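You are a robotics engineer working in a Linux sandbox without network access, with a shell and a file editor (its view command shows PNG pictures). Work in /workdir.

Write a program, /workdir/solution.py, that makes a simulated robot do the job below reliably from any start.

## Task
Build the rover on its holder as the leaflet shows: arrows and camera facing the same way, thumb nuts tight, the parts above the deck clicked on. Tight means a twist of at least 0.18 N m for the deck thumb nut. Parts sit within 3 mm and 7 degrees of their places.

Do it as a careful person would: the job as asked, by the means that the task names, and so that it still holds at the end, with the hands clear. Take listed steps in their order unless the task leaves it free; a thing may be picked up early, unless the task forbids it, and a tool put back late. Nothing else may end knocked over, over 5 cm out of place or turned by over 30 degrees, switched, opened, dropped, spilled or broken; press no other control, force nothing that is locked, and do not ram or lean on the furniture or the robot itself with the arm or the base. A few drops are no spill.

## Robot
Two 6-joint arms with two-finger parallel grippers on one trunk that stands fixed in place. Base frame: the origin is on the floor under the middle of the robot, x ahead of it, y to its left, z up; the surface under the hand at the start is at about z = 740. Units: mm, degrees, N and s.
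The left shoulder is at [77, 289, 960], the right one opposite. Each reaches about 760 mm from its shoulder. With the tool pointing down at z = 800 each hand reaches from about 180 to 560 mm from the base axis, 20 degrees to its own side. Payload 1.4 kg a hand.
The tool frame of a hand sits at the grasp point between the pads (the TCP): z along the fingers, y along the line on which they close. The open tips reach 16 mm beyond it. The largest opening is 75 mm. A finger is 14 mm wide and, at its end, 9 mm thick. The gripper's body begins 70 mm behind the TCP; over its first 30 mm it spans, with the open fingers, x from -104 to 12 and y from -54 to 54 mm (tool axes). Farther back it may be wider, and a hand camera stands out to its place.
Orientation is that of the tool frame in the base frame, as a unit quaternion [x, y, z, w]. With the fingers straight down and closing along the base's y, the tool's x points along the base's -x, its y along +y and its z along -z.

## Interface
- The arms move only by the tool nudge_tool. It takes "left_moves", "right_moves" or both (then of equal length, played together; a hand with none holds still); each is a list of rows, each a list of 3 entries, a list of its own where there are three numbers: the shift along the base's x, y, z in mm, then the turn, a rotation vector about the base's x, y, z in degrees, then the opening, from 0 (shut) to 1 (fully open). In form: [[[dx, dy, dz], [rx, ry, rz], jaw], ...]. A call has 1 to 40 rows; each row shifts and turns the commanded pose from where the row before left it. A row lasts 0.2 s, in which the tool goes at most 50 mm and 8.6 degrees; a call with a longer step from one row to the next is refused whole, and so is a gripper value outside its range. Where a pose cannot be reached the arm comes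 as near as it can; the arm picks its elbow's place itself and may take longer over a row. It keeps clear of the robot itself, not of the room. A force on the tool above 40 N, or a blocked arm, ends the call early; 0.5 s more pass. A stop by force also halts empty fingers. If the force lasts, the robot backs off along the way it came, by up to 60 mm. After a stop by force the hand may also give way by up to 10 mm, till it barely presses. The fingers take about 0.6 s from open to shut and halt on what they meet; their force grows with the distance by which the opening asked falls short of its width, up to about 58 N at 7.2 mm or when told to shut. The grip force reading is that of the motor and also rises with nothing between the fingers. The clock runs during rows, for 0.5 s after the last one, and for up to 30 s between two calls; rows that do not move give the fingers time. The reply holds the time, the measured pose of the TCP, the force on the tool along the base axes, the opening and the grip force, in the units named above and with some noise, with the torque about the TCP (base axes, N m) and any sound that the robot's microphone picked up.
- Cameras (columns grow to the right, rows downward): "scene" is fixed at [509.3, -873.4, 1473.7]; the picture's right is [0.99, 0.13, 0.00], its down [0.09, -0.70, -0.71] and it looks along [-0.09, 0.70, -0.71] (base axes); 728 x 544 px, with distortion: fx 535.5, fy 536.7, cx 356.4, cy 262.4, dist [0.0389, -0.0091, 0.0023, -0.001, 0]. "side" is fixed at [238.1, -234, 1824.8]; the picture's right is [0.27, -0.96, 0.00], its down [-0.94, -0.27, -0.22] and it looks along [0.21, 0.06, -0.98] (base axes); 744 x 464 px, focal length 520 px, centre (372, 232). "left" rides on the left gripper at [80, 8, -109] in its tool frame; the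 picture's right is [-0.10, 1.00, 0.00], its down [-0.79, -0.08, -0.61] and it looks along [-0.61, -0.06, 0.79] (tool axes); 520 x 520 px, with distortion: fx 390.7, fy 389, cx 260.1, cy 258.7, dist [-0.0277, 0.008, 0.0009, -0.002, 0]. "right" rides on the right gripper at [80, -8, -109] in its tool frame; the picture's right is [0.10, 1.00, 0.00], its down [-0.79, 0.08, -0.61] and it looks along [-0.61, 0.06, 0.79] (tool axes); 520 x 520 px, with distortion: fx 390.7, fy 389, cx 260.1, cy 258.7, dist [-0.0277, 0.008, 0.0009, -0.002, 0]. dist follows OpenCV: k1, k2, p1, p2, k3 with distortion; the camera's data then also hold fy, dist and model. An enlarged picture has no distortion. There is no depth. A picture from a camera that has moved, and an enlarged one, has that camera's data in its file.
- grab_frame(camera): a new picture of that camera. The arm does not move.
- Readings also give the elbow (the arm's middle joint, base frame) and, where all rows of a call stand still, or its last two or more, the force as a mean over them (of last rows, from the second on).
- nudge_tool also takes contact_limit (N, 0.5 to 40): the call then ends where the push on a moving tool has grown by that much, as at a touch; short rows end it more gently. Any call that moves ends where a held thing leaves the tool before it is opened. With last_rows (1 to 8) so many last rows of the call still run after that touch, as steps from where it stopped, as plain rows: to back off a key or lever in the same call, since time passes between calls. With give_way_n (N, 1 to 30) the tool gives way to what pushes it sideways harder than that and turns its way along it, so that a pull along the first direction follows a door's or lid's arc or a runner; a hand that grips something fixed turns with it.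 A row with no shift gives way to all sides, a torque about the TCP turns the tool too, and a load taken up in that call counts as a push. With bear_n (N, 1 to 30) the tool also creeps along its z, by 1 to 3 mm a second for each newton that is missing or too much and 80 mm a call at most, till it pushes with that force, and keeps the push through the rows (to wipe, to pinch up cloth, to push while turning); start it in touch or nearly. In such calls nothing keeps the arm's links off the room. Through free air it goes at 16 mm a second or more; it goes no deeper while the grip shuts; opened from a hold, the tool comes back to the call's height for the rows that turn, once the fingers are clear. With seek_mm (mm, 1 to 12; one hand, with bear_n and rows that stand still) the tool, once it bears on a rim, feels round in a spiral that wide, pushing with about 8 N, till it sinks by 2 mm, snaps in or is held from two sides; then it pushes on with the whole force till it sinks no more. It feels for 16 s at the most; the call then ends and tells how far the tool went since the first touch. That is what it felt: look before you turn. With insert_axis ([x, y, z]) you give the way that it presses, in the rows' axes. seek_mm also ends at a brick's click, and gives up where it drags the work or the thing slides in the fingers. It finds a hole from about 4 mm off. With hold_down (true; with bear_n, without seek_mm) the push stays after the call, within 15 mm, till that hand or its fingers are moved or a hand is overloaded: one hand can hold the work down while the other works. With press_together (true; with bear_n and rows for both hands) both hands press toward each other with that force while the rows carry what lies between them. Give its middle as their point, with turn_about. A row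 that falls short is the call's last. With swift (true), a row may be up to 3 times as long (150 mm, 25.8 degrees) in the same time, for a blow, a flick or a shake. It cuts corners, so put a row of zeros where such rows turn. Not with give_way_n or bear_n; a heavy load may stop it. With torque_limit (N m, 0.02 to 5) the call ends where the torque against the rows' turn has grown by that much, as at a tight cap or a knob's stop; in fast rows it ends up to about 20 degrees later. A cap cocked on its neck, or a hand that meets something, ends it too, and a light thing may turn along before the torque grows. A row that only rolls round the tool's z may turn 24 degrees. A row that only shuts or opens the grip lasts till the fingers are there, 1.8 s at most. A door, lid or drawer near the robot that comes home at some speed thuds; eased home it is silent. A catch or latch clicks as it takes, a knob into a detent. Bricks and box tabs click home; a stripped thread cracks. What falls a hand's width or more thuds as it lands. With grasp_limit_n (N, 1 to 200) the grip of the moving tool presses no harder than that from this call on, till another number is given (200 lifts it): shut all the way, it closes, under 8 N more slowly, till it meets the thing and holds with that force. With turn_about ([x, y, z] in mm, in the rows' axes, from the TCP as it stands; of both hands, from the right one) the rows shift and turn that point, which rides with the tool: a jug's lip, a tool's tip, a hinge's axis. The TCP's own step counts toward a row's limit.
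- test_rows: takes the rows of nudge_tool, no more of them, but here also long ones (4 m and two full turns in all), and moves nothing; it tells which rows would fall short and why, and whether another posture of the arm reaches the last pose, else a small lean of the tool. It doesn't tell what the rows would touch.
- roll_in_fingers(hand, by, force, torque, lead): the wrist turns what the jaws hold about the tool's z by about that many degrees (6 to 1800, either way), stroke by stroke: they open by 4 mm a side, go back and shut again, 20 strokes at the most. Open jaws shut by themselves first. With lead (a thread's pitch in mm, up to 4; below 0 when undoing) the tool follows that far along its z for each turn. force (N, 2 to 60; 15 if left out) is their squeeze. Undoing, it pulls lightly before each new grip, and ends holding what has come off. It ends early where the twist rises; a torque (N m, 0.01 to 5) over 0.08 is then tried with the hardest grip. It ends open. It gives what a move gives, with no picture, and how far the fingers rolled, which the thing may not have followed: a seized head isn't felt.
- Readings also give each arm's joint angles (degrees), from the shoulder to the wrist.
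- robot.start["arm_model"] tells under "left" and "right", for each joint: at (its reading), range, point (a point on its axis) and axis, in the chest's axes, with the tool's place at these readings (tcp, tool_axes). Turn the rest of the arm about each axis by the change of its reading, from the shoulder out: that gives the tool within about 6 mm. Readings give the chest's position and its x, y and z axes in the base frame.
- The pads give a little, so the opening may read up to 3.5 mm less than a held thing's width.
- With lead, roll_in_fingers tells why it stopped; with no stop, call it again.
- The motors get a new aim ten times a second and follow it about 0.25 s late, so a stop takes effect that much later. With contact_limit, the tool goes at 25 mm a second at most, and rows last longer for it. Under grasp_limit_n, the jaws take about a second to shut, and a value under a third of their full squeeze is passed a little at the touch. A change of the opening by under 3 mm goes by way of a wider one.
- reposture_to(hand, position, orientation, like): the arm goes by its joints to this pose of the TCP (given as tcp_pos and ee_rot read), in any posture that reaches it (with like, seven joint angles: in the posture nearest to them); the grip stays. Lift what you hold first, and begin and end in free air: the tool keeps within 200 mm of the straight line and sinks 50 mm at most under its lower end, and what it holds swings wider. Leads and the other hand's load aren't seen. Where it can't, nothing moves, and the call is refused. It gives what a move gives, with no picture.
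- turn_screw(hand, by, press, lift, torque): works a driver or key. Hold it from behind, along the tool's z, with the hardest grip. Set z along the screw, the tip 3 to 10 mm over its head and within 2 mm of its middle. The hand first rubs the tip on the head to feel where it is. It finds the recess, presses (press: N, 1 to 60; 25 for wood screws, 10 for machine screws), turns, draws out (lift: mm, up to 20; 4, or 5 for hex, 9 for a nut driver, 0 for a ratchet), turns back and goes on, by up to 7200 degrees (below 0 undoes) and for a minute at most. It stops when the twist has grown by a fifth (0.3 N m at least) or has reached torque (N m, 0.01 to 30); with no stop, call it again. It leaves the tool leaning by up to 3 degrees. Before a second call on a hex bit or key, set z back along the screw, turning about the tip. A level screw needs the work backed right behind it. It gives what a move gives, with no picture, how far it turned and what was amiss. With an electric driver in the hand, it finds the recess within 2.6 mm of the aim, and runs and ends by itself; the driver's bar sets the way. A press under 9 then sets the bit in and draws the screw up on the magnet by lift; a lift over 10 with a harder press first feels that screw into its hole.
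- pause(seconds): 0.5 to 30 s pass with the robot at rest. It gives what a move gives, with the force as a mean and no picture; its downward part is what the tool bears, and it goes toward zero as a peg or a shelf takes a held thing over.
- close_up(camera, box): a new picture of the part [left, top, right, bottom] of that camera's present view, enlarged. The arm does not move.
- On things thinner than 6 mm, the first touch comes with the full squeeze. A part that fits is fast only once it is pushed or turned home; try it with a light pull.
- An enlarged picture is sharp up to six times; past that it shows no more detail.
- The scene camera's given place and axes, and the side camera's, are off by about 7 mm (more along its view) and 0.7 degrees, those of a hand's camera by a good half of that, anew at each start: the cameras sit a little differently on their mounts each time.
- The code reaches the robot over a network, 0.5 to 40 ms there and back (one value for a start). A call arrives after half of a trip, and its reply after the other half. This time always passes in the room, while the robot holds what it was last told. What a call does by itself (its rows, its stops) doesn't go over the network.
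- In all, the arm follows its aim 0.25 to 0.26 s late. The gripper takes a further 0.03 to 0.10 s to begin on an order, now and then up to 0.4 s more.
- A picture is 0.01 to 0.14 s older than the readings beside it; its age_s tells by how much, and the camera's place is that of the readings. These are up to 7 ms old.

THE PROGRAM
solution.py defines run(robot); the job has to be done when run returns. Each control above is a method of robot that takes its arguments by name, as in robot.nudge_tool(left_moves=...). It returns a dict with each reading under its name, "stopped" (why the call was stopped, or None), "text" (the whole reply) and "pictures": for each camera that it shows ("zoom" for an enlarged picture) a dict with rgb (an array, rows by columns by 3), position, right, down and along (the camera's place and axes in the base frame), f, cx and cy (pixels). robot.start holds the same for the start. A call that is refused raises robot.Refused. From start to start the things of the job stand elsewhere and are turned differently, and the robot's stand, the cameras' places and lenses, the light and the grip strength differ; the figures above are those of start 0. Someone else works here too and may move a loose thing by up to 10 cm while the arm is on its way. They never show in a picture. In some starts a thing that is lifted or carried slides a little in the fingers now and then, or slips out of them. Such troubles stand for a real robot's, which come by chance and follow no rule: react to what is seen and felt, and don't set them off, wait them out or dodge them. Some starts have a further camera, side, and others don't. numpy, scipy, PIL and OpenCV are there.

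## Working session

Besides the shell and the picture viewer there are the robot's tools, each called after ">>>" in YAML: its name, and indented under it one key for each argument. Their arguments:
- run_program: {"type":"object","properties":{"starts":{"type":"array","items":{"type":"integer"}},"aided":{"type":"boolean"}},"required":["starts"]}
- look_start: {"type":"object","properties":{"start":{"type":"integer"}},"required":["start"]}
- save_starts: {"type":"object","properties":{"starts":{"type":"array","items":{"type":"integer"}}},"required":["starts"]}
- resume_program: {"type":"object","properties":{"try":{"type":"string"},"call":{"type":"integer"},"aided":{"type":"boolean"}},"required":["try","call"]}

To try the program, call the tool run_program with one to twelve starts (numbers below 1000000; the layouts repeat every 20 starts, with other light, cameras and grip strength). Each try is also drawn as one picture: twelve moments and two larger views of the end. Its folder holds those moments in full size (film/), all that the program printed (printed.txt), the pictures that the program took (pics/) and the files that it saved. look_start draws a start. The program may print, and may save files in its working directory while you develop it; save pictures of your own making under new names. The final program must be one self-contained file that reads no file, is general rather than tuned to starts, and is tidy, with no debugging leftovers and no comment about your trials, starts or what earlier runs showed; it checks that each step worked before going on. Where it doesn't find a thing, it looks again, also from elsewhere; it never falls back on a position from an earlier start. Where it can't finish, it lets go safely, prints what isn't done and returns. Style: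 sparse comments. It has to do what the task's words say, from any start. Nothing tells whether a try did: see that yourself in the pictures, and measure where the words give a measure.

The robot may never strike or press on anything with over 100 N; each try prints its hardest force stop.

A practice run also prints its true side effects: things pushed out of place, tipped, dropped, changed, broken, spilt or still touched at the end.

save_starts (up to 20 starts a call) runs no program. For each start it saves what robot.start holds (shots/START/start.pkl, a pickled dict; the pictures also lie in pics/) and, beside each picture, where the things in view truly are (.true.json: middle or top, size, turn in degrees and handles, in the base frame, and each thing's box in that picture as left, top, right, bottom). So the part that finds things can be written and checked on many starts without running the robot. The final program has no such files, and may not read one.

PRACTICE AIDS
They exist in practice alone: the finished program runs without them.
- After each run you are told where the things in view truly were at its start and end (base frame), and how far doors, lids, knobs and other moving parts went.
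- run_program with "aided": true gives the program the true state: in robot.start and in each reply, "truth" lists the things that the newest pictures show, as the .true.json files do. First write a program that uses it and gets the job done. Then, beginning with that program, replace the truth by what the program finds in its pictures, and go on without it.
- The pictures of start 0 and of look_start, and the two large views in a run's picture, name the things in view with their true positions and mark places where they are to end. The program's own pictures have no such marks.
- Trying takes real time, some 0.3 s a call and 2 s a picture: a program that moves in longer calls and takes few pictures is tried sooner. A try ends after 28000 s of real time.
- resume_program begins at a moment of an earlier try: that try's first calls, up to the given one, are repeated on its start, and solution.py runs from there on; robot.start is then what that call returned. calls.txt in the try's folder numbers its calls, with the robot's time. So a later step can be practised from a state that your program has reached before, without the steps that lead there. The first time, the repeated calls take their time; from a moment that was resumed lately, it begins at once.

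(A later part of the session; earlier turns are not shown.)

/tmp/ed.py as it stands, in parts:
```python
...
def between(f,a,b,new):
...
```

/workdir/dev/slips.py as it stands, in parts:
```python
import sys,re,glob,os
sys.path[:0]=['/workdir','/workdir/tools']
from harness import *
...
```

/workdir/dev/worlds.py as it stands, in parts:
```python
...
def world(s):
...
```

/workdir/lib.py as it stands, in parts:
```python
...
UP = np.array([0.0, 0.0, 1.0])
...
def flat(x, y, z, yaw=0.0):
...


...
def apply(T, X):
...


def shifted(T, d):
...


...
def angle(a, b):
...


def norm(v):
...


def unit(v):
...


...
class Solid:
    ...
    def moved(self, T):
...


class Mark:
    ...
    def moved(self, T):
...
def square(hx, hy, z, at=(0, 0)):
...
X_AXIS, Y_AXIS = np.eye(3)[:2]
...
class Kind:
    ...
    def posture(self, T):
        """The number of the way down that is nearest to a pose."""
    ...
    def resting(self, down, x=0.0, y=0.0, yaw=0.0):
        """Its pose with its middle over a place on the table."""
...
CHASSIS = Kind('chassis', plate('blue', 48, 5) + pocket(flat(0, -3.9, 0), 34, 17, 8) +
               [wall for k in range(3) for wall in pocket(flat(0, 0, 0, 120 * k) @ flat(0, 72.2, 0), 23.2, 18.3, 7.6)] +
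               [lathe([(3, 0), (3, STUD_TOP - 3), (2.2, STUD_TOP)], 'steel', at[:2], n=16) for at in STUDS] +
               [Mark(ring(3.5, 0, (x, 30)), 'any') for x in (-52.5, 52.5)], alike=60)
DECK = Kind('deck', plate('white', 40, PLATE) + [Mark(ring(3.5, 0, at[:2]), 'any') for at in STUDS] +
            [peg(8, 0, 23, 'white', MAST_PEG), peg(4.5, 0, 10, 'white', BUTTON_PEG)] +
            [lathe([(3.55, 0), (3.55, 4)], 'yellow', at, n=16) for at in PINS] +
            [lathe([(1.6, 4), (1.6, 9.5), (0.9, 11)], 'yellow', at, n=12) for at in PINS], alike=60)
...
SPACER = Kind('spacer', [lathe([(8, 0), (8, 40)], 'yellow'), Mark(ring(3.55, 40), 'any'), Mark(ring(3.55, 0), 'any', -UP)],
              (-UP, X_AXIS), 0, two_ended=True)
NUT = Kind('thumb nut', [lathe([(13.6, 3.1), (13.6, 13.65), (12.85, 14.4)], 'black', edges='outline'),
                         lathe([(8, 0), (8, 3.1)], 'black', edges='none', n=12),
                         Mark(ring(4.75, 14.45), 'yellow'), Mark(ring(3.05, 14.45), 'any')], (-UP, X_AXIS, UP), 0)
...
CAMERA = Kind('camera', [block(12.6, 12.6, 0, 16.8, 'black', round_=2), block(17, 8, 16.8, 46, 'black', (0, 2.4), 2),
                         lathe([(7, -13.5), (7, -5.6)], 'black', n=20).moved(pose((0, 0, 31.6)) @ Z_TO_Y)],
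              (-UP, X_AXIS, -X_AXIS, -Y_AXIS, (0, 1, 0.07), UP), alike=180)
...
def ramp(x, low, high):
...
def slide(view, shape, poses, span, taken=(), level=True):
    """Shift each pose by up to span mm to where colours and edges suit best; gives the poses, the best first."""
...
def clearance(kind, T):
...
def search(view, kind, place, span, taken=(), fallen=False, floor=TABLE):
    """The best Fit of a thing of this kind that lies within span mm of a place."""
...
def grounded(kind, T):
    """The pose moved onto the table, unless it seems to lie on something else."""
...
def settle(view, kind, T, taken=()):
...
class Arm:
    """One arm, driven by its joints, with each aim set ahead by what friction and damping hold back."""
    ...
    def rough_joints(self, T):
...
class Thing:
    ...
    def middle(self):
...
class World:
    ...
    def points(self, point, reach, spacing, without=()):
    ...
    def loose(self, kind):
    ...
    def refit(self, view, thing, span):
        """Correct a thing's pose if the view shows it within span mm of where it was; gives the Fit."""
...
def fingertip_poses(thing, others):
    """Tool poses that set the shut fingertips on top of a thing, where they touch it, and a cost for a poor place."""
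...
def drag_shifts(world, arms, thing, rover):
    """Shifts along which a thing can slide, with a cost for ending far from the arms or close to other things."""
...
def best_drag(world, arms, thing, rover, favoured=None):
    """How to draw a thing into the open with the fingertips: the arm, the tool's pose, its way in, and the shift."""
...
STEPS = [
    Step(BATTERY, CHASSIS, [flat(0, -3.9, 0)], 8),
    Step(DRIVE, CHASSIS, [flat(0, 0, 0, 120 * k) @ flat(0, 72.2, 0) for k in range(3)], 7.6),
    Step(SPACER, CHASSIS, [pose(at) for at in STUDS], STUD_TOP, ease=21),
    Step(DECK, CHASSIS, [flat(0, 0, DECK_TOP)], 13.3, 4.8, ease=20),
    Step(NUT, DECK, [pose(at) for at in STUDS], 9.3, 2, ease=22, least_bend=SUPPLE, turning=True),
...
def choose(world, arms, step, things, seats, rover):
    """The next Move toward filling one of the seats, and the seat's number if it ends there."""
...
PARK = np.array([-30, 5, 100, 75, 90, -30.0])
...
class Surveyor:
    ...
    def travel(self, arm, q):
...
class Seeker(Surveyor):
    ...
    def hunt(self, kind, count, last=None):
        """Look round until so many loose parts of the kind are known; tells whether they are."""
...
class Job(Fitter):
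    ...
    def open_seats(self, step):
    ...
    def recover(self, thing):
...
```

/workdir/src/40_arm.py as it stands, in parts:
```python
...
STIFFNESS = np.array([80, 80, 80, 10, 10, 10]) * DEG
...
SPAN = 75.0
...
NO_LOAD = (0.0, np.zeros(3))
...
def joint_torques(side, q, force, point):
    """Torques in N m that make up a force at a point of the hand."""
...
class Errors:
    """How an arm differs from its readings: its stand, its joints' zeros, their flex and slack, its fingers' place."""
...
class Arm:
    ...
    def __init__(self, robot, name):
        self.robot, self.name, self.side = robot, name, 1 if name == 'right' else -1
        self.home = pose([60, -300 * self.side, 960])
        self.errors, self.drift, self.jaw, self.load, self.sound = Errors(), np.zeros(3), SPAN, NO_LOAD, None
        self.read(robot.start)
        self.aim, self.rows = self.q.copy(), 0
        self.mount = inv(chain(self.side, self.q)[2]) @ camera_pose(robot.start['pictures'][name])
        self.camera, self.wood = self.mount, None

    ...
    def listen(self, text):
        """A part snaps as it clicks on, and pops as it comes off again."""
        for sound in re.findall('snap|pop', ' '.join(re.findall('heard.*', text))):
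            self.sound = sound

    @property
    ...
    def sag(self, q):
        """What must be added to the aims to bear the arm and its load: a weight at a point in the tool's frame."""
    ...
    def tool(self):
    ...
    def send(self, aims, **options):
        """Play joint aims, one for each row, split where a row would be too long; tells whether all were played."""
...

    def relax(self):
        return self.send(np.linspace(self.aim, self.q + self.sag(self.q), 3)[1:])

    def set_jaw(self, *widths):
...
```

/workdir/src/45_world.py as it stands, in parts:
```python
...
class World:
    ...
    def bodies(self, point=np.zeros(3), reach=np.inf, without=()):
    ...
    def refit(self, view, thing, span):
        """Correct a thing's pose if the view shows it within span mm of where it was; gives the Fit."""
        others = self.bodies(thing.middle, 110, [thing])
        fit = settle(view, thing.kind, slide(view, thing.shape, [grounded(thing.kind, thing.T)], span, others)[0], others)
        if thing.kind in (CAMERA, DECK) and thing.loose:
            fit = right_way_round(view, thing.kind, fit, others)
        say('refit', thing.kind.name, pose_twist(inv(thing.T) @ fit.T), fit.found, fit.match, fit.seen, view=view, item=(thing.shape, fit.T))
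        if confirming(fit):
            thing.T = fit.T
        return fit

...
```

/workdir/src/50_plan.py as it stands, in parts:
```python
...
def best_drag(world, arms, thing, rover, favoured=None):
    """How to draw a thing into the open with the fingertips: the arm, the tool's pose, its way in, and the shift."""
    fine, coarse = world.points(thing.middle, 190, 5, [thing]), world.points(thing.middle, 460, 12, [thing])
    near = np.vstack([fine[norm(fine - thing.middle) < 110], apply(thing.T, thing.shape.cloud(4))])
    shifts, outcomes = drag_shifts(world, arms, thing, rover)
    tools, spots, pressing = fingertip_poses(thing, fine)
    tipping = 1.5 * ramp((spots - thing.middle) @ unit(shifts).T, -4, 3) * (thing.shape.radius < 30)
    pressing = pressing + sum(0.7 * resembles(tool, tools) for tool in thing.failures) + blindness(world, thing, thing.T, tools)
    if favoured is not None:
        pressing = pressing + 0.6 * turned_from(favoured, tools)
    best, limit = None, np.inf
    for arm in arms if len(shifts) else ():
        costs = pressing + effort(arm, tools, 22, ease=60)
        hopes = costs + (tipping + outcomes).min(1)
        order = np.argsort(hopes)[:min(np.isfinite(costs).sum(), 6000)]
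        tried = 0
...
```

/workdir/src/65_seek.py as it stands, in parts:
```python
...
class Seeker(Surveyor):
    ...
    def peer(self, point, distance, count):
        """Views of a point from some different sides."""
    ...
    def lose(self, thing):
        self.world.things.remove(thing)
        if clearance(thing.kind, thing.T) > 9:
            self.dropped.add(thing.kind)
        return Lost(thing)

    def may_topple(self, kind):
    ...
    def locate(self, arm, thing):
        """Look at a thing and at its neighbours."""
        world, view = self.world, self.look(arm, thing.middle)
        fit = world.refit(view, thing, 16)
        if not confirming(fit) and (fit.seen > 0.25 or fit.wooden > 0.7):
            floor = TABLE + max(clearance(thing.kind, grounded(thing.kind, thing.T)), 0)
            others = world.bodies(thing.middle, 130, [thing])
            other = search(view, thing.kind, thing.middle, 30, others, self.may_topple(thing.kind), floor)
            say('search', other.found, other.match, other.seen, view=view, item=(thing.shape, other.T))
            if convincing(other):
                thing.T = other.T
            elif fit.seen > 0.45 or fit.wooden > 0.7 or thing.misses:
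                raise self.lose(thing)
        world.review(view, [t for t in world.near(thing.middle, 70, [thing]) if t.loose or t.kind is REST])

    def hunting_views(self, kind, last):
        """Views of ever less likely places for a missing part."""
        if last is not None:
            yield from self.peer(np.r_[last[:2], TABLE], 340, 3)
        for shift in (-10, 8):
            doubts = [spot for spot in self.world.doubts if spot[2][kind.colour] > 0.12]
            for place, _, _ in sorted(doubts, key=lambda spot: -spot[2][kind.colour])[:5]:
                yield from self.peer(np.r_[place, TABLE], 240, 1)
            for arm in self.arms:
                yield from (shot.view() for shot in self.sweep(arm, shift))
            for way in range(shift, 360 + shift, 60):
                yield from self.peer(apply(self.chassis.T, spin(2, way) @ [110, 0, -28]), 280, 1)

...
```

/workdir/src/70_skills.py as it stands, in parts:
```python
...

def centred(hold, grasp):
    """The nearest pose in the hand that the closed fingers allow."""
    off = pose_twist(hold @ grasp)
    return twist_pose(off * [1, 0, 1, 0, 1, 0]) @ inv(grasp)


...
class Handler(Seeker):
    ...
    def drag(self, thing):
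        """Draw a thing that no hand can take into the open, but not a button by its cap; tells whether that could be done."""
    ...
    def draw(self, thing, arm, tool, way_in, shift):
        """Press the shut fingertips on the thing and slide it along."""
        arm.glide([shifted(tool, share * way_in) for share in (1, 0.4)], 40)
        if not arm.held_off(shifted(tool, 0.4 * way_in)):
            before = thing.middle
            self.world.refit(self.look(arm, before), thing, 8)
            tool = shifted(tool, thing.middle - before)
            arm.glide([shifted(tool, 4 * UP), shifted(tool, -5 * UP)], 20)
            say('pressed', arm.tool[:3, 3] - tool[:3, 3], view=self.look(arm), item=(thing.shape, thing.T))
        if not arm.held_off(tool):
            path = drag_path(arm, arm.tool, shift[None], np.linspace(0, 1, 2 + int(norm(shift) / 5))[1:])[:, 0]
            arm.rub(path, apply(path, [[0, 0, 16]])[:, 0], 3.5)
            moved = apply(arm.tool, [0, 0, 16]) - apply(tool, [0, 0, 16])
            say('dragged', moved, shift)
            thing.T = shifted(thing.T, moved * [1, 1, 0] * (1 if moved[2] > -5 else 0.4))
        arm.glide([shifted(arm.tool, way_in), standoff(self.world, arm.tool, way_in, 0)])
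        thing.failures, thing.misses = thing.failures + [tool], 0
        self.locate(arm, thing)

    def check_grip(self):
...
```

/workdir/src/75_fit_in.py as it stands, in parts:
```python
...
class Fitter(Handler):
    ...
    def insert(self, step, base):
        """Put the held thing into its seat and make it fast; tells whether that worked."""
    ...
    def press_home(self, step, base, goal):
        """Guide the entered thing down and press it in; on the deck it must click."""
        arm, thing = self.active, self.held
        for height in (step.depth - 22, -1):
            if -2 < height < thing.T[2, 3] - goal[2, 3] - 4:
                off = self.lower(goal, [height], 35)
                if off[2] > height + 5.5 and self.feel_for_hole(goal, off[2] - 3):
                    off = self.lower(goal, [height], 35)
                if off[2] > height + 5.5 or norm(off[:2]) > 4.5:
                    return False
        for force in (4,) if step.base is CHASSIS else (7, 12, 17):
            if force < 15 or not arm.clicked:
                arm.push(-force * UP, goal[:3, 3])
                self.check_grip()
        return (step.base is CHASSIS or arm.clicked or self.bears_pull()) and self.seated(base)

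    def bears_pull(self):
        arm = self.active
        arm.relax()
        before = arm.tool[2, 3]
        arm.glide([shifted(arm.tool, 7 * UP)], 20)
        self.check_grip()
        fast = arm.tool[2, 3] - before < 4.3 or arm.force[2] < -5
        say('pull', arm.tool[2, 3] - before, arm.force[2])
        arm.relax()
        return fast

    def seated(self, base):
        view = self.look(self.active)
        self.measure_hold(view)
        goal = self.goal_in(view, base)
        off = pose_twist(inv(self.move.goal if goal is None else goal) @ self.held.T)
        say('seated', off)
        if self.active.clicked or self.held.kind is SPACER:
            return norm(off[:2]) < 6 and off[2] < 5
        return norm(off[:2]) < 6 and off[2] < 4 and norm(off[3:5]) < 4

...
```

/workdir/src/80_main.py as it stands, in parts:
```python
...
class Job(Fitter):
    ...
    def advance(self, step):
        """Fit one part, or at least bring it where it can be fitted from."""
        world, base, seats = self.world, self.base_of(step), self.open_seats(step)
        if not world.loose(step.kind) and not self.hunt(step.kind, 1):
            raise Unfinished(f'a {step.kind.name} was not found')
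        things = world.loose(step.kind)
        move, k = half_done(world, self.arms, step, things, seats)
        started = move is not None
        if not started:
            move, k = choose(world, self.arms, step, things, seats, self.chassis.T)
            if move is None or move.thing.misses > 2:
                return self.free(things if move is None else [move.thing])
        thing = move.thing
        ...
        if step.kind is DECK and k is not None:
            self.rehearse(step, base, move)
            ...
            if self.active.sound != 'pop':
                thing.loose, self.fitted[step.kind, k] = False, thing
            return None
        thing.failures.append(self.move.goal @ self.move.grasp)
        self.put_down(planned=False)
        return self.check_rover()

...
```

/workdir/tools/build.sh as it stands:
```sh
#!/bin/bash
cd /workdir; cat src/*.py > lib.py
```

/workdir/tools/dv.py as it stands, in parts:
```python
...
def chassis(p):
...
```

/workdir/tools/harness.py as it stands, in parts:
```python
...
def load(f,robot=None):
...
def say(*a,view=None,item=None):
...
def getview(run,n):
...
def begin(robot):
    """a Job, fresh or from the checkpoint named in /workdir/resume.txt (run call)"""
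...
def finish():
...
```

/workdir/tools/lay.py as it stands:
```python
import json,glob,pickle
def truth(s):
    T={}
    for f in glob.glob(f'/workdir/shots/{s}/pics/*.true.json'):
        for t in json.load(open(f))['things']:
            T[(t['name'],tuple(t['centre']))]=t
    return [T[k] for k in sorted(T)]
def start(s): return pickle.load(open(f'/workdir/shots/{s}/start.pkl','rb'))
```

```bash
cd /workdir; cat > dev/flip.py <<'E'
from harness import *
import glob,re
for d in sorted(glob.glob('runs/03[789]_*')+glob.glob('runs/04*_*')):
    if not os.path.exists(d+'/say.txt'): continue
    out=[]
    for l in open(d+'/say.txt'):
        m=re.match(r'(\d+) (refit camera|noticed camera)',l)
        if not m: continue
        try: v,items=getview(d[5:],m.group(1))
        except Exception: continue
        for _,it in items:
            if it and it[0].radius==CAMERA.shape.radius:
                T=it[1]
                if T[2,2]<.99: continue
                a=settle(v,CAMERA,T); b=settle(v,CAMERA,T@flat(0,0,0,180))
                if a.seen>.5 and a.found>.5: out.append('%s:%.2f/%.2f(%d)'%(m.group(1),a.score,b.score,norm(v.T[:3,3]-T[:3,3])))
                break
        if len(out)>5: break
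    print(d[5:],*out)
E
./py dev/flip.py
```

```text
037_start143
037_start146
037_start147 68:0.71/0.46(175) 192:0.78/0.38(258) 309:0.71/0.38(239) 411:0.84/0.38(248) 538:0.61/0.33(202) 766:0.55/0.32(218)
037_start150
037_start151 662:0.63/0.56(214) 795:0.58/0.61(191) 797:0.79/0.72(191) 815:0.81/0.36(213) 817:0.69/0.39(212)
037_start152
037_start153 790:0.69/0.15(206) 931:0.65/0.46(211) 1009:0.73/0.44(219) 1096:0.63/0.31(234) 1151:0.60/0.40(218) 1237:0.68/0.37(230)
037_start157 1452:0.83/0.37(182) 1470:0.64/0.36(231)
037_start158 723:0.66/0.40(228) 743:0.71/0.42(220)
037_start159 63:0.77/0.49(253) 771:0.68/0.37(218)
038_start163 805:0.77/0.43(193)
038_start166 402:0.75/0.71(437)
038_start170 898:0.78/0.34(208) 915:0.75/0.41(212) 931:0.77/0.47(338) 933:0.67/0.40(215)
038_start172 775:0.75/0.67(157) 795:0.74/0.57(216)
038_start177
039_start180 741:0.84/0.45(218) 758:0.73/0.41(223)
039_start183 942:0.76/0.45(196) 952:0.74/0.46(206)
039_start186
039_start187 70:0.61/0.45(184) 164:0.66/0.20(217) 239:0.71/0.36(298) 396:0.67/0.40(231) 499:0.76/0.37(251) 815:0.60/0.31(217)
039_start191 673:0.61/0.55(210) 677:0.61/0.63(209) 794:0.67/0.61(180) 796:0.73/0.59(183)
039_start192 885:0.74/0.69(162) 907:0.68/0.38(215)
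039_start197 694:0.83/0.45(180) 714:0.71/0.45(214)
040_start181 690:0.83/0.41(162) 709:0.68/0.40(213)
040_start182 636:0.75/0.39(204) 747:0.88/0.49(187) 753:0.82/0.45(187) 773:0.69/0.37(218)
040_start184 708:0.78/0.51(241) 757:0.76/0.42(212) 774:0.71/0.42(206)
040_start185 738:0.66/0.28(232)
040_start188 667:0.74/0.72(184) 669:0.66/0.64(179) 671:0.69/0.67(183)
040_start189 756:0.76/0.42(191) 771:0.69/0.39(210)
040_start190
040_start193 782:0.83/0.41(211) 1145:0.63/0.54(373) 1145:0.63/0.54(373) 1145:0.63/0.54(373)
040_start194 733:0.77/0.52(178) 749:0.70/0.37(211)
040_start206 757:0.70/0.66(199) 759:0.69/0.67(201) 777:0.79/0.35(220) 779:0.70/0.43(218)
```

```bash
cd /workdir; cp -r src /tmp/src_040; cat > /tmp/e.py <<'E'
import sys
sys.path.insert(0,'/workdir/tools'); from ed import *
f='src/40_arm.py'
sub(f,"self.errors, self.drift, self.jaw, self.load, self.sound = Errors(), np.zeros(3), SPAN, NO_LOAD, None\n",
 "self.errors, self.drift, self.jaw, self.load = Errors(), np.zeros(3), SPAN, NO_LOAD\n        self.sound, self.clicks = None, 0\n")
sub(f,"            self.sound = sound\n","            self.sound, self.clicks = sound, self.clicks + (1 if sound == 'snap' else -1)\n")
sub(f,'''    def relax(self):
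        return self.send(np.linspace(self.aim, self.q + self.sag(self.q), 3)[1:])
''','''    def relax(self, force=0.0):
        """Take the strain off the arm, all but a light push downward."""
        push = joint_torques(self.side, self.q, -force * UP, self.tool[:3, 3]) / STIFFNESS
        return self.send(np.linspace(self.aim, self.q + self.sag(self.q) + push, 5 if force else 3)[1:])
''')
f='src/45_world.py'
sub(f,"if thing.kind in (CAMERA, DECK) and thing.loose:","if thing.kind is DECK and thing.loose:")
f='src/65_seek.py'
sub(f,"if clearance(thing.kind, thing.T) > 9:","if clearance(thing.kind, thing.T) > 9 or thing.failures:")
sub(f,"other = search(view, thing.kind, thing.middle, 30, others, self.may_topple(thing.kind), floor)",
 "other = search(view, thing.kind, thing.middle, 30, others, self.may_topple(thing.kind) or thing.failures, floor)")
sub(f,'''    def hunting_views(''','''    def find_lens(self, thing):
        """The camera looks much alike from front and back: view it from several sides until one way round clearly wins."""
        poses, others, lead = [thing.T, thing.T @ flat(0, 0, 0, 180)], self.world.bodies(thing.middle, 110, [thing]), 0
        for view in self.peer(thing.middle, 230, 5):
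            fits = [settle(view, CAMERA, slide(view, thing.shape, [grounded(CAMERA, T)], 14, others)[0], others) for T in poses]
            lead += (fits[0].score - fits[1].score) * any(map(confirming, fits))
            say('lens', fits[0].score, fits[1].score, view=view, item=(thing.shape, fits[0].T))
            if abs(lead) > 0.25:
                break
        thing.T = poses[int(lead < 0)]

    def hunting_views(''')
f='src/70_skills.py'
sub(f,'''        arm.relax()
        arm.set_jaw(self.move.release)''','''        arm.relax(LIGHT * arm.clicked)
        arm.set_jaw(self.move.release)''')
sub(f,'''def centred(hold, grasp):''','''LIGHT = 2.5


def centred(hold, grasp):''')
f='src/75_fit_in.py'
sub(f,'''        for force in (4,) if step.base is CHASSIS else (7, 12, 17):
            if force < 15 or not arm.clicked:
                arm.push(-force * UP, goal[:3, 3])
                self.check_grip()
        return (step.base is CHASSIS or arm.clicked or self.bears_pull()) and self.seated(base)
''','''        if step.base is CHASSIS:
            arm.push(-4 * UP, goal[:3, 3])
            self.check_grip()
            return self.seated(base)
        return self.click_on(goal) or self.bears_pull() and self.seated(base)

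    def click_on(self, goal):
        """Push ever harder until this part has snapped on, and with it whatever has popped off below it."""
        arm = self.active
        for force in (7, 12, 17, 17):
            if self.clicks < 1:
                arm.push(-force * UP, goal[:3, 3])
                self.check_grip()
            arm.relax(LIGHT)
            if self.clicks > 0:
                break
        return arm.clicked

    @property
    def clicks(self):
        """How many more snaps than pops were heard since the last part was fitted."""
        return sum(arm.clicks for arm in self.arms)
''')
sub(f,'''        if self.active.clicked or self.held.kind is SPACER:''','''        if self.held.kind is SPACER:''')
f='src/80_main.py'
sub(f,'''        if not started:
            move, k = choose(''','''        if not started:
            if step.kind is CAMERA:
                self.find_lens(things[0])
            move, k = choose(''')
sub(f,'''                thing.loose, self.fitted[step.kind, k] = False, thing
''','''                thing.loose, self.fitted[step.kind, k] = False, thing
                for arm in self.arms:
                    arm.sound, arm.clicks = None, 0
''')
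E
python3 /tmp/e.py; grep -n "sound\|clicked\|clicks" src/*.py; cat > /tmp/t.py <<'E'
from harness import *
v,items=getview('040_start193','808')
T0=[i for _,i in items if i][-1][1]
import pickle,glob
print(sorted(glob.glob('runs/040_start193/ck*'))[-30:])
E
./py /tmp/t.py; cat tools/harness.py | sed -n 1,80p; cat dev/fallen.py
```

```text
src/40_arm.py:96:        self.sound, self.clicks = None, 0
src/40_arm.py:113:        """A part snaps as it clicks on, and pops as it comes off again."""
src/40_arm.py:114:        for sound in re.findall('snap|pop', ' '.join(re.findall('heard.*', text))):
src/40_arm.py:115:            self.sound, self.clicks = sound, self.clicks + (1 if sound == 'snap' else -1)
src/40_arm.py:118:    def clicked(self):
src/40_arm.py:119:        return self.sound == 'snap'
src/70_skills.py:180:        arm.relax(LIGHT * arm.clicked)
src/75_fit_in.py:55:            self.active.sound = None
src/75_fit_in.py:124:            if self.clicks < 1:
src/75_fit_in.py:128:            if self.clicks > 0:
src/75_fit_in.py:130:        return arm.clicked
src/75_fit_in.py:133:    def clicks(self):
src/75_fit_in.py:135:        return sum(arm.clicks for arm in self.arms)
src/80_main.py:98:            if self.active.sound != 'pop':
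src/80_main.py:101:                    arm.sound, arm.clicks = None, 0
src/80_main.py:109:        move, self.active.sound = self.move, None
['runs/040_start193/ck416.pkl', 'runs/040_start193/ck433.pkl', 'runs/040_start193/ck516.pkl', 'runs/040_start193/ck533.pkl', 'runs/040_start193/ck59.pkl', 'runs/040_start193/ck663.pkl', 'runs/040_start193/ck680.pkl', 'runs/040_start193/ck708.pkl', 'runs/040_start193/ck735.pkl', 'runs/040_start193/ck755.pkl', 'runs/040_start193/ck77.pkl', 'runs/040_start193/ck779.pkl', 'runs/040_start193/ck805.pkl', 'runs/040_start193/ck808.pkl', 'runs/040_start193/ck824.pkl', 'runs/040_start193/ck831.pkl', 'runs/040_start193/ck848.pkl', 'runs/040_start193/ck853.pkl', 'runs/040_start193/ck868.pkl', 'runs/040_start193/ck888.pkl', 'runs/040_start193/ck897.pkl', 'runs/040_start193/ck901.pkl', 'runs/040_start193/ck909.pkl', 'runs/040_start193/ck920.pkl', 'runs/040_start193/ck936.pkl', 'runs/040_start193/ck955.pkl', 'runs/040_start193/ck965.pkl', 'runs/040_start193/ck984.pkl', 'runs/040_start193/ck99.pkl', 'runs/040_start193/ck997.pkl']
import sys,os,pickle,copyreg,time,json,traceback,io
import lib
from lib import *
np.set_printoptions(suppress=True,precision=2,linewidth=170)
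NAMED={k:v for k,v in vars(lib).items() if isinstance(v,Kind)}
NAMED.update({k+'.shape':v.shape for k,v in list(NAMED.items())})
IDS={id(v):k for k,v in NAMED.items()}
class Pk(pickle.Pickler):
    def persistent_id(self,o):
        if isinstance(o,Spy): return 'robot'
        return IDS.get(id(o))
def dump(o,f):
    with open(f,'wb') as h: Pk(h).dump(o)
def load(f,robot=None):
    class U(pickle.Unpickler):
        def persistent_load(self,k): return robot if k=='robot' else NAMED[k]
    return U(open(f,'rb')).load()
class Spy:
    def __init__(s,robot,n=0): s.r=robot; s.n=n; s.start=robot.start; s.Refused=robot.Refused; s.t=robot.start.get('time',0); s.log=[]
    def __getattr__(s,k):
        f=getattr(s.r,k)
        def g(**kw):
            if s.n>1450: raise SystemExit('dev budget')
            s.n+=1; r=f(**kw); s.t=r.get('time',s.t); s.last=r if 'left_tcp_pos' in r else s.last
            s.log.append((s.n,k,kw,{a:b for a,b in r.items() if a!='pictures'}))
            if k not in('close_up','grab_frame') and heard(r['text']): say(k,'TEXT',heard(r['text']))
            return r
        return g
CUR={}
START=int(os.getcwd().split('start')[1]) if '_start' in os.getcwd() else None
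def fmt(x):
    if isinstance(x,np.ndarray): return '['+' '.join(f'{v:.1f}' for v in x.ravel())+']'
    return f'{x:.2f}' if isinstance(x,(float,np.floating)) else str(x)
def say(*a,view=None,item=None):
    spy=CUR.get('spy'); n=spy.n if spy else 0; line=f'{n} '+' '.join(map(fmt,a))
    if 'log' in CUR: CUR['log'].write(line+'\n'); CUR['log'].flush()
    else: print(line)
    if view is not None and spy:
        os.makedirs('views',exist_ok=True); V=CUR.setdefault('view',[None,[]])
        if V[0] is not view: V[:]=[view,[]]
        V[1].append((line,item)); dump((dict(rgb=view.rgb,f=view.f[0],fy=view.f[1],cx=view.c[0]+.5,cy=view.c[1]+.5),view.T,view.wood,view.blockers,V[1]),f'views/{n}.pkl')
def checkpoint(job,step=None):
    if 'spy' in CUR: dump(job,f"ck{CUR['spy'].n}.pkl")
def heard(t): return ' '.join(l for l in t.split('\n') if not l.startswith(('left_','right_','left joints','right joints','time','chest','stops so')))[:400]
lib.traceback=traceback; lib.heard=heard; lib.say=say; lib.checkpoint=checkpoint
def getview(run,n):
    p,T,w,bl,items=load(f'/workdir/runs/{run}/views/{n}.pkl'); return View(p,T,w,bl),items
def begin(robot):
    """a Job, fresh or from the checkpoint named in /workdir/resume.txt (run call)"""
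    CUR['log']=open('say.txt','w')
    if robot.start['time']>0:
        run,n=[l.split() for l in open('/workdir/resume.txt') if l.split()[0].endswith(f'start{START}')][-1]; spy=CUR['spy']=Spy(robot,int(n)); f=f'/workdir/runs/{run}/ck{n}.pkl'
        if os.path.exists(f): job=load(f,spy)
        else:
            job=load(f"/tmp/w{run.split('start')[1]}.pkl",spy)
        job.__class__=Job; job.__dict__.setdefault('fitted',{}); job.__dict__.setdefault('held',None); job.__dict__.setdefault('hold',None)
        for a in job.arms:
            a.robot=spy; a.sound=None; a.read(robot.start); a.__dict__.pop('sag',None); a.__dict__.setdefault('load',(0.,np.zeros(3)))
    else:
        spy=CUR['spy']=Spy(robot); job=Job(spy); job.survey()
    return job
def finish():
    spy=CUR['spy']; dump(spy.log,'calls.pkl'); print('calls',spy.n,'cpu',round(time.process_time()))

lib.Arm.drift=np.zeros(3); lib.Surveyor.dropped=set()
# offline: can a fallen part of each kind and posture be planned back?
from harness import *
sys.path.insert(0,'dev'); from worlds import world
class R: t=0
lib.say=lambda *a,**k:None
rng=np.random.default_rng(int(os.environ.get('SEED',0)))
kinds=[k for k in KIT if len(sys.argv)<2 or k.name.split()[-1] in sys.argv[1:]]
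for kind in kinds:
  for pk,down in list(enumerate(kind.downs))[1:]:
   for rep in range(2):
    b=world(1); w=b.world; out=[]; t0=time.time()
    for a in b.arms: a.robot=R
    st=next(s for s in STEPS if s.kind is kind); parts,seats=b.foresee(st)
    before=[s.kind for s in STEPS[:STEPS.index(st)]]
    w.things=[t for t in w.things if not(t.loose and t.kind in before)]
    for p in parts: p.loose=False; w.things.append(p); b.fitted[p.kind,len([1 for k,_ in b.fitted if k is p.kind])]=p
    th=w.loose(kind)[0]; w.things=[t for t in w.things if t is th or t.kind is not kind]
    places,_=free_places(w,th,b.chassis.T); places=places[norm(places-b.chassis.T[:2,3])<300]; xy=places[rng.integers(len(places))]
    th.T=kind.resting(down,*xy,rng.uniform(0,360))
    def drag(th):
        r=best_drag(w,b.arms,th,b.chassis.T); out.append(f'drag {r[3][:2].round() if r else "**NONE**"}')
        if r: th.T=shifted(th.T,r[3])
        return bool(r)
    b.drag=drag; b.set_aside=lambda t:False
    try:
        for i in range(6):
            m,k=choose(w,b.arms,st,[th],{0:seats[0]},b.chassis.T)
            if m is None: b.free([th]); continue
            out.append(f'{m.arm.name[0]}{m.cost:.1f} {angle((th.T@m.grasp)[:3,2],-UP):.0f}/{angle((m.goal@m.grasp)[:3,2],-UP):.0f} p{kind.posture(m.goal)}'); th.T=m.goal
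            if k is not None: break
        else: out.append('**LOOP**')
    except Unfinished as e: out.append(f'**{e}**')
    print(kind.name,pk,down.round(1),xy,f'{time.time()-t0:.0f}s','; '.join(out),flush=True)
```

```bash
cd /workdir; cat > /tmp/e.py <<'E'
import sys
sys.path.insert(0,'/workdir/tools'); from ed import *
f='src/75_fit_in.py'
between(f,"    def click_on(self, goal):","    def bears_pull",'''    def click_on(self, goal):
        """Push ever harder until this part has snapped on, and with it whatever has popped off below it."""
        arm = self.active
        for force in (7, 12, 17, 17):
            if not self.all_clicked():
                arm.push(-force * UP, goal[:3, 3])
                self.check_grip()
            arm.relax(LIGHT)
            if self.all_clicked():
                break
        return arm.clicked

    def all_clicked(self):
        """Tells whether more snaps than pops were heard since the last part was fitted, and a snap last."""
        return self.active.clicked and sum(arm.clicks for arm in self.arms) > 0

''')
E
python3 /tmp/e.py; sed -n 118,145p src/75_fit_in.py; cat >> tools/harness.py <<'E'
lib.Arm.clicks=0
E
cat > /tmp/t.py <<'E'
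from harness import *
class R: t=0
v,items=getview('040_start193','808')
job=load('runs/040_start193/ck805.pkl'); th=job.world.loose(CAMERA)[0]
job.world.refit(v,th,16)
b=load('runs/040_start190/ck540.pkl') if os.path.exists('runs/040_start190/ck540.pkl') else None
w=b.world; th=w.loose(NUT)[0]
v,items=getview('040_start190','543')
f=search(v,NUT,th.middle,30,[],True); print(f.found,f.match,f.T[:3,2:])
st=STEPS[4]; seats=b.open_seats(st)
for yaw in [None,0,30,60,90,120,150]:
    th.T=f.T if yaw is None else NUT.resting(X_AXIS,762,143,yaw); out=[]
    for i in range(5):
        m,k=choose(w,b.arms,st,[th],seats,b.chassis.T)
        if m is None:
            r=best_drag(w,b.arms,th,b.chassis.T); out.append(f'drag {r[3][:2].round() if r else "**NONE**"}')
            if not r: break
            th.T=shifted(th.T,r[3]*.3); continue
        out.append(f'{m.arm.name[0]}{m.cost:.1f} {angle((th.T@m.grasp)[:3,2],-UP):.0f}/{angle((m.goal@m.grasp)[:3,2],-UP):.0f} p{NUT.posture(m.goal)}'); th.T=m.goal
        if k is not None: break
    print(yaw,out)
E
./py /tmp/t.py
```

```text
        return self.click_on(goal) or self.bears_pull() and self.seated(base)

    def click_on(self, goal):
        """Push ever harder until this part has snapped on, and with it whatever has popped off below it."""
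        arm = self.active
        for force in (7, 12, 17, 17):
            if not self.all_clicked():
                arm.push(-force * UP, goal[:3, 3])
                self.check_grip()
            arm.relax(LIGHT)
            if self.all_clicked():
                break
        return arm.clicked

    def all_clicked(self):
        """Tells whether more snaps than pops were heard since the last part was fitted, and a snap last."""
        return self.active.clicked and sum(arm.clicks for arm in self.arms) > 0

    def bears_pull(self):
        arm = self.active
        arm.relax()
        before = arm.tool[2, 3]
        arm.glide([shifted(arm.tool, 7 * UP)], 20)
        self.check_grip()
        fast = arm.tool[2, 3] - before < 4.3 or arm.force[2] < -5
        say('pull', arm.tool[2, 3] - before, arm.force[2])
        arm.relax()
        return fast
0 refit camera [-0.3 0.1 -2.5 -2.5 -0.8 -1.0] 0.74 0.99 1.00
0.94341713 0.9834295079449165 [[ -1.   762.94]
 [ -0.01 149.43]
 [  0.03 753.91]]
None ['drag [-80.   0.]', 'drag [-69.  40.]', 'l6.7 54/34 p0', 'r1.6 15/15 p0']
0 ['drag [-80.   0.]', 'drag [-77.  21.]', 'l11.3 53/52 p1', 'l6.1 37/52 p0', 'r1.6 15/15 p0']
30 ['drag [-77.  21.]', 'drag [-69.  40.]', 'drag [-48.  13.]', 'drag [-40.  69.]', 'l11.5 43/41 p1']
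60 ['drag [-80.   0.]', 'drag [-69.  40.]', 'drag [-50.   0.]', 'drag [-35.  35.]', 'drag [-25.  43.]']
90 ['drag [-80.   0.]', 'drag [-69.  40.]', 'drag [-50.   0.]', 'drag [-35.  35.]', 'drag [-24.  -6.]']
120 ['drag [-80.   0.]', 'drag [-69. -40.]', 'drag [-50.   0.]', 'drag [-35.  35.]', 'drag [-25.   0.]']
150 ['drag [-77. -21.]', 'drag [-69.  40.]', 'drag [-50.   0.]', 'l11.4 52/52 p1', 'l6.1 37/52 p0']
```

```bash
cd /workdir; sed -n 1,37p src/50_plan.py; sed -n '/^def effort/,/^def blindness/p' src/50_plan.py; sed -n '/^def fingertip_poses/,/^def drag_path/p' src/50_plan.py; grep -n "def finger\|def hand_\|FINGER\|HAND" src/2*.py src/30*.py | head -20
```

```text
# ---------------------------------------------------------------- planning

STEEPEST = 64.0
HOVER = 38.0
SUPPLE = 44.0
EASY = 3.5
EYE = np.array([80.0, 0, -109, 1])


@functools.lru_cache(maxsize=None)
def field(shape):
    return Field(shape, *((1.0, 16) if shape is FINGER else (3.0, 45) if shape.radius > 80 else (1.5, 24)))


def in_frames(T, X):
    return (X.astype(np.float32) - T[:, None, :3, 3].astype(np.float32)) @ T[:, :3, :3].astype(np.float32)


def hand_room(T, gaps, fine, coarse):
    """How far the hand at the poses T is from the table and from points; its body counts as nearer than it is."""
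    lowest = [(T[:, 2, None, :3] * shape.points).sum(-1) + T[:, 2, 3:] - TABLE for shape in (FINGER, BODY)]
    fingers = np.minimum(lowest[0], lowest[0] - 2 * T[:, 2, 1:2] * FINGER.points[:, 1]).min(1) - np.abs(T[:, 2, 1]) * gaps / 2
    X = in_frames(T, fine)
    X[..., 1] = np.abs(X[..., 1]) - np.reshape(gaps, (-1, 1)) / 2
    fingers = np.minimum(fingers, field(FINGER)(X).min(1, initial=15))
    body = np.minimum(lowest[1].min(1) + 3, field(BODY)(in_frames(T, coarse)).min(1, initial=42))
    return np.minimum(fingers, body / 2 - 2)


def link_room(arm, q, points):
    """The same for the wrist and the forearm."""
    joints = chain(arm.side, q)[0][:, 2:5]
    X = np.concatenate([np.linspace(joints[:, 0], joints[:, 1], 6, axis=1), joints[:, 2:]], 1)
    distance = np.minimum(cKDTree(points).query(X, distance_upper_bound=120)[0], X[..., 2] - TABLE)
    return (distance.min(1) - 50) / 2


def effort(arm, tools, rise=HOVER, steepest=STEEPEST, ease=45.0, care=0.6, least_bend=0):
    """The cost of tool poses by their slant, a stretched elbow and the joints' ends; infinite out of reach."""
    slant = np.arccos(np.clip(-tools[..., 2, 2], -1, 1)) / DEG
    cost = np.full(slant.shape, np.inf)
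    able = slant < steepest
    low, high = (arm.rough_joints(shifted(tools[able], lift * UP)) for lift in (0, rise))
    spare, bend = np.minimum(leeway(low), leeway(high)), np.minimum(low[:, 2], high[:, 2])
    strain = ramp(-spare, -12, 0) ** 2 + 1.5 * ramp(-bend, -64, -27) ** 2 + 2.5 * ramp(-low[:, 2], -42, -28) ** 2
    blind = tools[able][:, 0] @ [56, 0, -76, 1] < 185
    cost[able] = np.where((spare > 1.5) & (bend > least_bend), (slant[able] / ease) ** 2 + care * strain + blind, np.inf)
    return cost


def blindness(world, thing, T, tools):
def fingertip_poses(thing, others):
    """Tool poses that set the shut fingertips on top of a thing, where they touch it, and a cost for a poor place."""
    X, normals, _ = thing.shape.skin(2.5)
    X = X[(normals @ thing.T[2, :3] > 0.75) & ~thing.shape.hides(apply(inv(thing.T), thing.middle + 500 * UP), X)]
    X = apply(thing.T, X)
    support = (norm((X[:, None] - X) * [1, 1, 2]) < 6).sum(1)
    beside = np.where(others[:, 2] > X[:, 2:], norm(X[:, None, :2] - others[:, :2]), 20).min(1, initial=20)
    costs = (1.5 * (norm(X[:, :2] - thing.middle[:2]) / thing.shape.radius) ** 2 + 1.5 * ramp(-support, -15, -3) +
             3 * ramp(-beside, -10, -3))
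    order = np.argsort(costs)
    order = order[np.sort(np.unique(np.floor(X[order] / (thing.shape.radius / 4.5)), axis=0, return_index=True)[1])[:24]]
    way, slant, roll = (g.ravel() for g in np.meshgrid(range(0, 360, 20), (12, 28, 42, 53, 61), range(0, 360, 30)))
    R = spin(2, way) @ spin(1, 180 - slant) @ spin(2, roll)
    corners = square(7, 9, 16) @ R.transpose(0, 2, 1)
    weights = np.exp(-corners[..., 2:])
    lowest = (corners * weights).sum(1) / weights.sum(1)
    return pose(X[order, None] - lowest, R).reshape(-1, 4, 4), np.repeat(X[order], len(R), 0), np.repeat(costs[order], len(R))


def drag_shifts(world, arms, thing, rover):
    """Shifts along which a thing can slide, with a cost for ending far from the arms or close to other things."""
    X = apply(inv(thing.T), world.points(thing.middle, thing.shape.radius + 110, 5, [thing]))
    shifts = np.vstack([spin(2, np.arange(0, 360, 15))[:, :, 0] * length for length in (25, 50, 80)])
    path = np.linspace(0, 1, 7)[:, None, None] * shifts @ thing.T[:3, :3]
    gaps = field(thing.shape)(X - path[:, :, None])
    room, meeting = gaps.min(-1, initial=22), np.diff((gaps < 1).sum(-1), axis=0).max(0) > 2
    ends = thing.middle + shifts
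    inland = (on_map(world.open_table, ends) > thing.shape.radius + 10) & (on_map(world.open_table, ends - shifts / 2) > 15)
    free = (room.min(0) >= np.minimum(room[0], 5) - 1.6) & inland & ~meeting
    reaches = norm(ends[:, None, :2] - SHOULDERS)
    costs = (2 * ramp(-room[-1], -22, 0) + 2 * ramp(-norm(ends[:, :2] - rover[:2, 3]), -200, -100) +
             np.maximum(reaches.min(1) - 470, 0) / 30 + reaches.max(1) / 200 + 2 * ramp(-ends[:, 0], -330, -230))
    for k in [k for k in np.argsort(costs) if free[k]][:8]:
        moved = Thing(thing.kind, shifted(thing.T, shifts[k]))
        costs[k] -= 1.5 * (taking_cost(world.changed([thing], [moved]), arms, moved) < EASY)
    return shifts[free], costs[free]


def drag_path(arm, tool, shifts, shares):
src/25_parts.py:55:def finger(side, gap):
src/25_parts.py:63:def hand_shape(gap):
src/25_parts.py:69:FINGER = Shape([Solid([[x, y, z] for z, back, thickness in ((16, -7, 9), (-58.5, -78, 27))
```

```bash
cd /workdir; cat > /tmp/e.py <<'E'
import sys
sys.path.insert(0,'/workdir/tools'); from ed import *
f='src/50_plan.py'
sub(f,'''    tipping = 1.5 * ramp((spots - thing.middle) @ unit(shifts).T, -4, 3) * (thing.shape.radius < 30)
''','''    ahead = (spots - thing.middle) @ unit(shifts).T
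    tipping = 5 * ramp(ahead, -11, 0) if thing.kind is NUT else 1.5 * ramp(ahead, -4, 3) * (thing.shape.radius < 30)
''')
sub('src/70_skills.py',"(1 if moved[2] > -5 else 0.4)","(1 if moved[2] > -5 else 0.6)")
E
python3 /tmp/e.py; cat /tmp/stub.py; cat > /tmp/t.py <<'E'
from harness import *
b=load('runs/040_start190/ck540.pkl'); w=b.world; th=w.loose(NUT)[0]
for xy in [(778,148),(765,150),(714,157),(600,150),(520,-330)]:
    th.T=NUT.resting(-UP,*xy,0)
    a,tool,way,sh=best_drag(w,b.arms,th,b.chassis.T)
    c=apply(tool,square(7,9,16)); print(a.name,a.rough_joints(tool).round(),sh,c[np.argsort(c[:,2])[:2]].round(1)-th.middle)
E
./py /tmp/t.py
cat > solution.py <<'E'
import sys; sys.path[:0]=['/workdir','/workdir/tools']
from harness import *
def run(robot):
    job=begin(robot)
    try:
        w=job.world
        far=lambda: max(w.loose(NUT),key=lambda t:t.middle[0])
        for i in range(7):
            try:
                if len(w.loose(NUT))<3: job.hunt(NUT,3)
                th=far() if far().middle[0]>670 else w.loose(NUT)[i%len(w.loose(NUT))]
                p=th.middle
                ok=job.drag(th); say('RESULT',ok,th.middle-p,th.T[2,2],th.middle)
            except Lost as l:
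                job.recover(l.thing); say('RESULT lost',*[np.r_[t.middle[:2],t.T[2,2]] for t in w.loose(NUT)])
        job.travel(job.active,PARK)
    finally: finish()
E
tools/build.sh
```

```text
import sys; sys.path[:0]=['/workdir','/workdir/tools']
from harness import *
import resource
def run(robot):
    CUR['log']=open('say.txt','w'); spy=CUR['spy']=Spy(robot)
    try: lib.run(spy)
    finally: finish(); print('rss',resource.getrusage(0).ru_maxrss//1024)
left [11. 90. 34. -1. 99. 94.] [-12.94 -48.3    0.  ] [[-4.4  1.2  7.2]
 [-4.4 15.2  7.2]]
left [11. 90. 35. -1. 99. 94.] [-80.   0.   0.] [[ 7.2 -3.5  7.2]
 [ 7.2 10.5  7.2]]
left [ 10.  77.  49.   9.  66. -81.] [-43.3 -25.    0. ] [[ 7.7  5.1  7.2]
 [ 3.2 -6.9 12.8]]
left [ 8. 61. 72. 27. 75. 90.] [-69.28 -40.     0.  ] [[-11.1   0.8   7.1]
 [-14.2 -12.4  10.4]]
right [-3. 57. 69. 47. 99. 27.] [-69.28 -40.     0.  ] [[ 8.   7.6  6.8]
 [-1.1 -7.8  8.6]]
```

```bash
cd /workdir; cat > /tmp/e.py <<'E'
import sys
sys.path.insert(0,'/workdir/tools'); from ed import *
f='src/50_plan.py'
sub(f,"np.maximum(reaches.min(1) - 470, 0) / 30 + reaches.max(1) / 200 + 2 * ramp(-ends[:, 0], -330, -230))",
"np.interp(reaches.min(1), (470, 630, 780), (0, 5.3, 18)) + reaches.max(1) / 200 + 2 * ramp(-ends[:, 0], -330, -230))")
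sub(f,"(12, 28, 42, 53, 61)","(12, 28, 42, 53, 62)")
E
python3 /tmp/e.py; ./py /tmp/t.py; python3 - <<'E'
import sys; sys.path.insert(0,'/workdir/tools')
from lay import *
t=truth(10)
print([(x['name'],x.get('middle')) for x in (t.values() if isinstance(t,dict) else t) if 'nut' in x['name']])
E
```

```text
left [ 11.  88.  39.  -5. 100.  94.] [-77.27  20.71   0.  ] [[-8.  -3.4  7.2]
 [-8.  10.6  7.2]]
left [ 12.  90.  35.  -3. 100.  95.] [-77.27  20.71   0.  ] [[  7.5 -10.5   7.2]
 [  7.5   3.5   7.2]]
left [11. 75. 53.  3. 98. 66.] [-48.3  -12.94   0.  ] [[ 7.7  5.   7.2]
 [11.9 17.2 12.8]]
left [ 16.  58.  72.  30. 106.  92.] [-69.28 -40.     0.  ] [[-11.3  -0.1   7.1]
 [ -9.6  13.4  10.4]]
right [ -5.  54.  74.  48. 101.  75.] [-69.28 -40.     0.  ] [[16.5  7.3  7. ]
 [-1.3  4.2  7. ]]
[('deck thumb nut', None), ('deck thumb nut', None), ('deck thumb nut', None)]
```

```bash
cd /workdir; cat > /tmp/t2.py <<'E'
from harness import *
b=load('runs/040_start190/ck540.pkl'); w=b.world; th=w.loose(NUT)[0]
th.T=NUT.resting(-UP,600,150,0)
fine=w.points(th.middle,190,5,[th])
tools,spots,pr=fingertip_poses(th,fine); print((spots[::1080]-th.middle).round(1).T, pr[::1080].round(1))
sh,out=drag_shifts(w,b.arms,th,b.chassis.T); o=np.argsort(out)[:6]; print(sh[o],out[o])
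E
./py /tmp/t2.py; grep -n "def ramp" -A3 src/10_base.py; grep -n "def skin" -A16 src/20_shape.py
```

```text
[[-11.2 -11.9  -9.4  -8.    0.1   4.3  -0.1   2.1   1.4  -4.2  -3.1  -0.1  -4.1   5.5  -4.1   6.1  -2.9   0.8   4.9   7.2  -6.1   0.6   7.5  -8. ]
 [  0.3   0.9  -1.    3.6  -0.5   1.5  -8.3  -3.2   4.   -0.8  -3.1   4.7  -3.5  -0.2   4.1   5.3   6.2  -7.7  -6.    3.5   5.4  -9.3  -3.5  -3.3]
 [  7.2   7.2   7.2   7.2   7.2   7.2   7.2   7.2   7.2   7.2   7.2   7.2   7.2   7.2   7.2   7.2   7.2   7.2   7.2   7.2   7.2   7.2   7.2   7.2]] [2.4 2.7 2.7 2.9 3.  3.1 3.1 3.1 3.1 3.1 3.1 3.1 3.2 3.2 3.2 3.2 3.3 3.4 3.4 3.4 3.4 3.4 3.4 3.5]
[[-69.28 -40.     0.  ]
 [ -6.47  24.15   0.  ]
 [  0.    50.     0.  ]
 [ 12.5   21.65   0.  ]
 [ 12.94  48.3    0.  ]
 [  0.    25.     0.  ]] [2.87 8.16 8.3  8.31 8.37 8.39]
81:    def skin(self, spacing):
82-        """Points spread over the surface, with their normals and colours."""
83-        faces = np.concatenate([s.faces for s in self.solids])
84-        colours = np.concatenate([np.full(len(s.faces), COLOURS.index(s.colour)) for s in self.solids])
85-        sides = faces[:, 1:3] - faces[:, :1]
86-        area = np.cumsum(norm(np.cross(sides[:, 0], sides[:, 1]))) / 2
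87-        k = np.searchsorted(area, np.arange(0, area[-1], spacing ** 2))
88-        u = np.arange(len(k))[:, None] * [0.7548777, 0.5698403] % 1
89-        u = np.where(u.sum(1, keepdims=True) > 1, 1 - u, u)
90-        X, normals, colours = faces[k, 0] + np.einsum('ij,ijk->ik', u, sides[k]), faces[k, 3], colours[k]
91-        for mark in self.pieces:
92-            if isinstance(mark, Mark):
93-                sense = np.cross(mark.edges[:, 1] - mark.points, X[:, None] - mark.points) @ mark.normal
94-                on = (np.abs((X - mark.points[0]) @ mark.normal) < 0.2) & (np.abs(np.sign(sense).sum(1)) == len(mark.points))
95-                colours[on] = COLOURS.index(mark.colour)
96-        bare = self.gap(X + 0.3 * normals) > 0
97-        return X[bare], normals[bare], colours[bare]
```

```bash
cd /workdir; cat > /tmp/e.py <<'E'
import sys
sys.path.insert(0,'/workdir/tools'); from ed import *
f='src/50_plan.py'
sub(f,"5 * ramp(ahead, -11, 0) if thing.kind is NUT","0.4 * np.maximum(ahead + 11, 0) if thing.kind is NUT")
sub(f,"np.floor(X[order] / (thing.shape.radius / 4.5))","np.floor(X[order] / max(thing.shape.radius / 4.5, 5))")
E
python3 /tmp/e.py; sed -i 's/(600,150)/(620,-100)/' /tmp/t.py; ./py /tmp/t.py; tools/build.sh
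```

```text
left [11. 91. 33. -2. 99. 94.] [-77.27 -20.71   0.  ] [[-2.2  1.5  7.2]
 [-2.2 15.5  7.2]]
left [ 12.  89.  36.  -3. 101.  95.] [-77.27  20.71   0.  ] [[  5.4 -14.6   7.2]
 [  5.4  -0.6   7.2]]
left [ 11.  78.  47.  10.  67. -80.] [-43.3  25.    0. ] [[  8.6  -8.6   7.2]
 [  4.  -20.6  12.8]]
right [ 22.  73.  39.  39.  90. -28.] [ -6.47 -24.15   0.  ] [[ 3.9 11.1  7.1]
 [16.7 -0.9 11.3]]
right [ -3.  55.  73.  50.  78. -82.] [-77.27 -20.71   0.  ] [[ 1.6  3.4  7. ]
 [19.4  0.3  7. ]]
```

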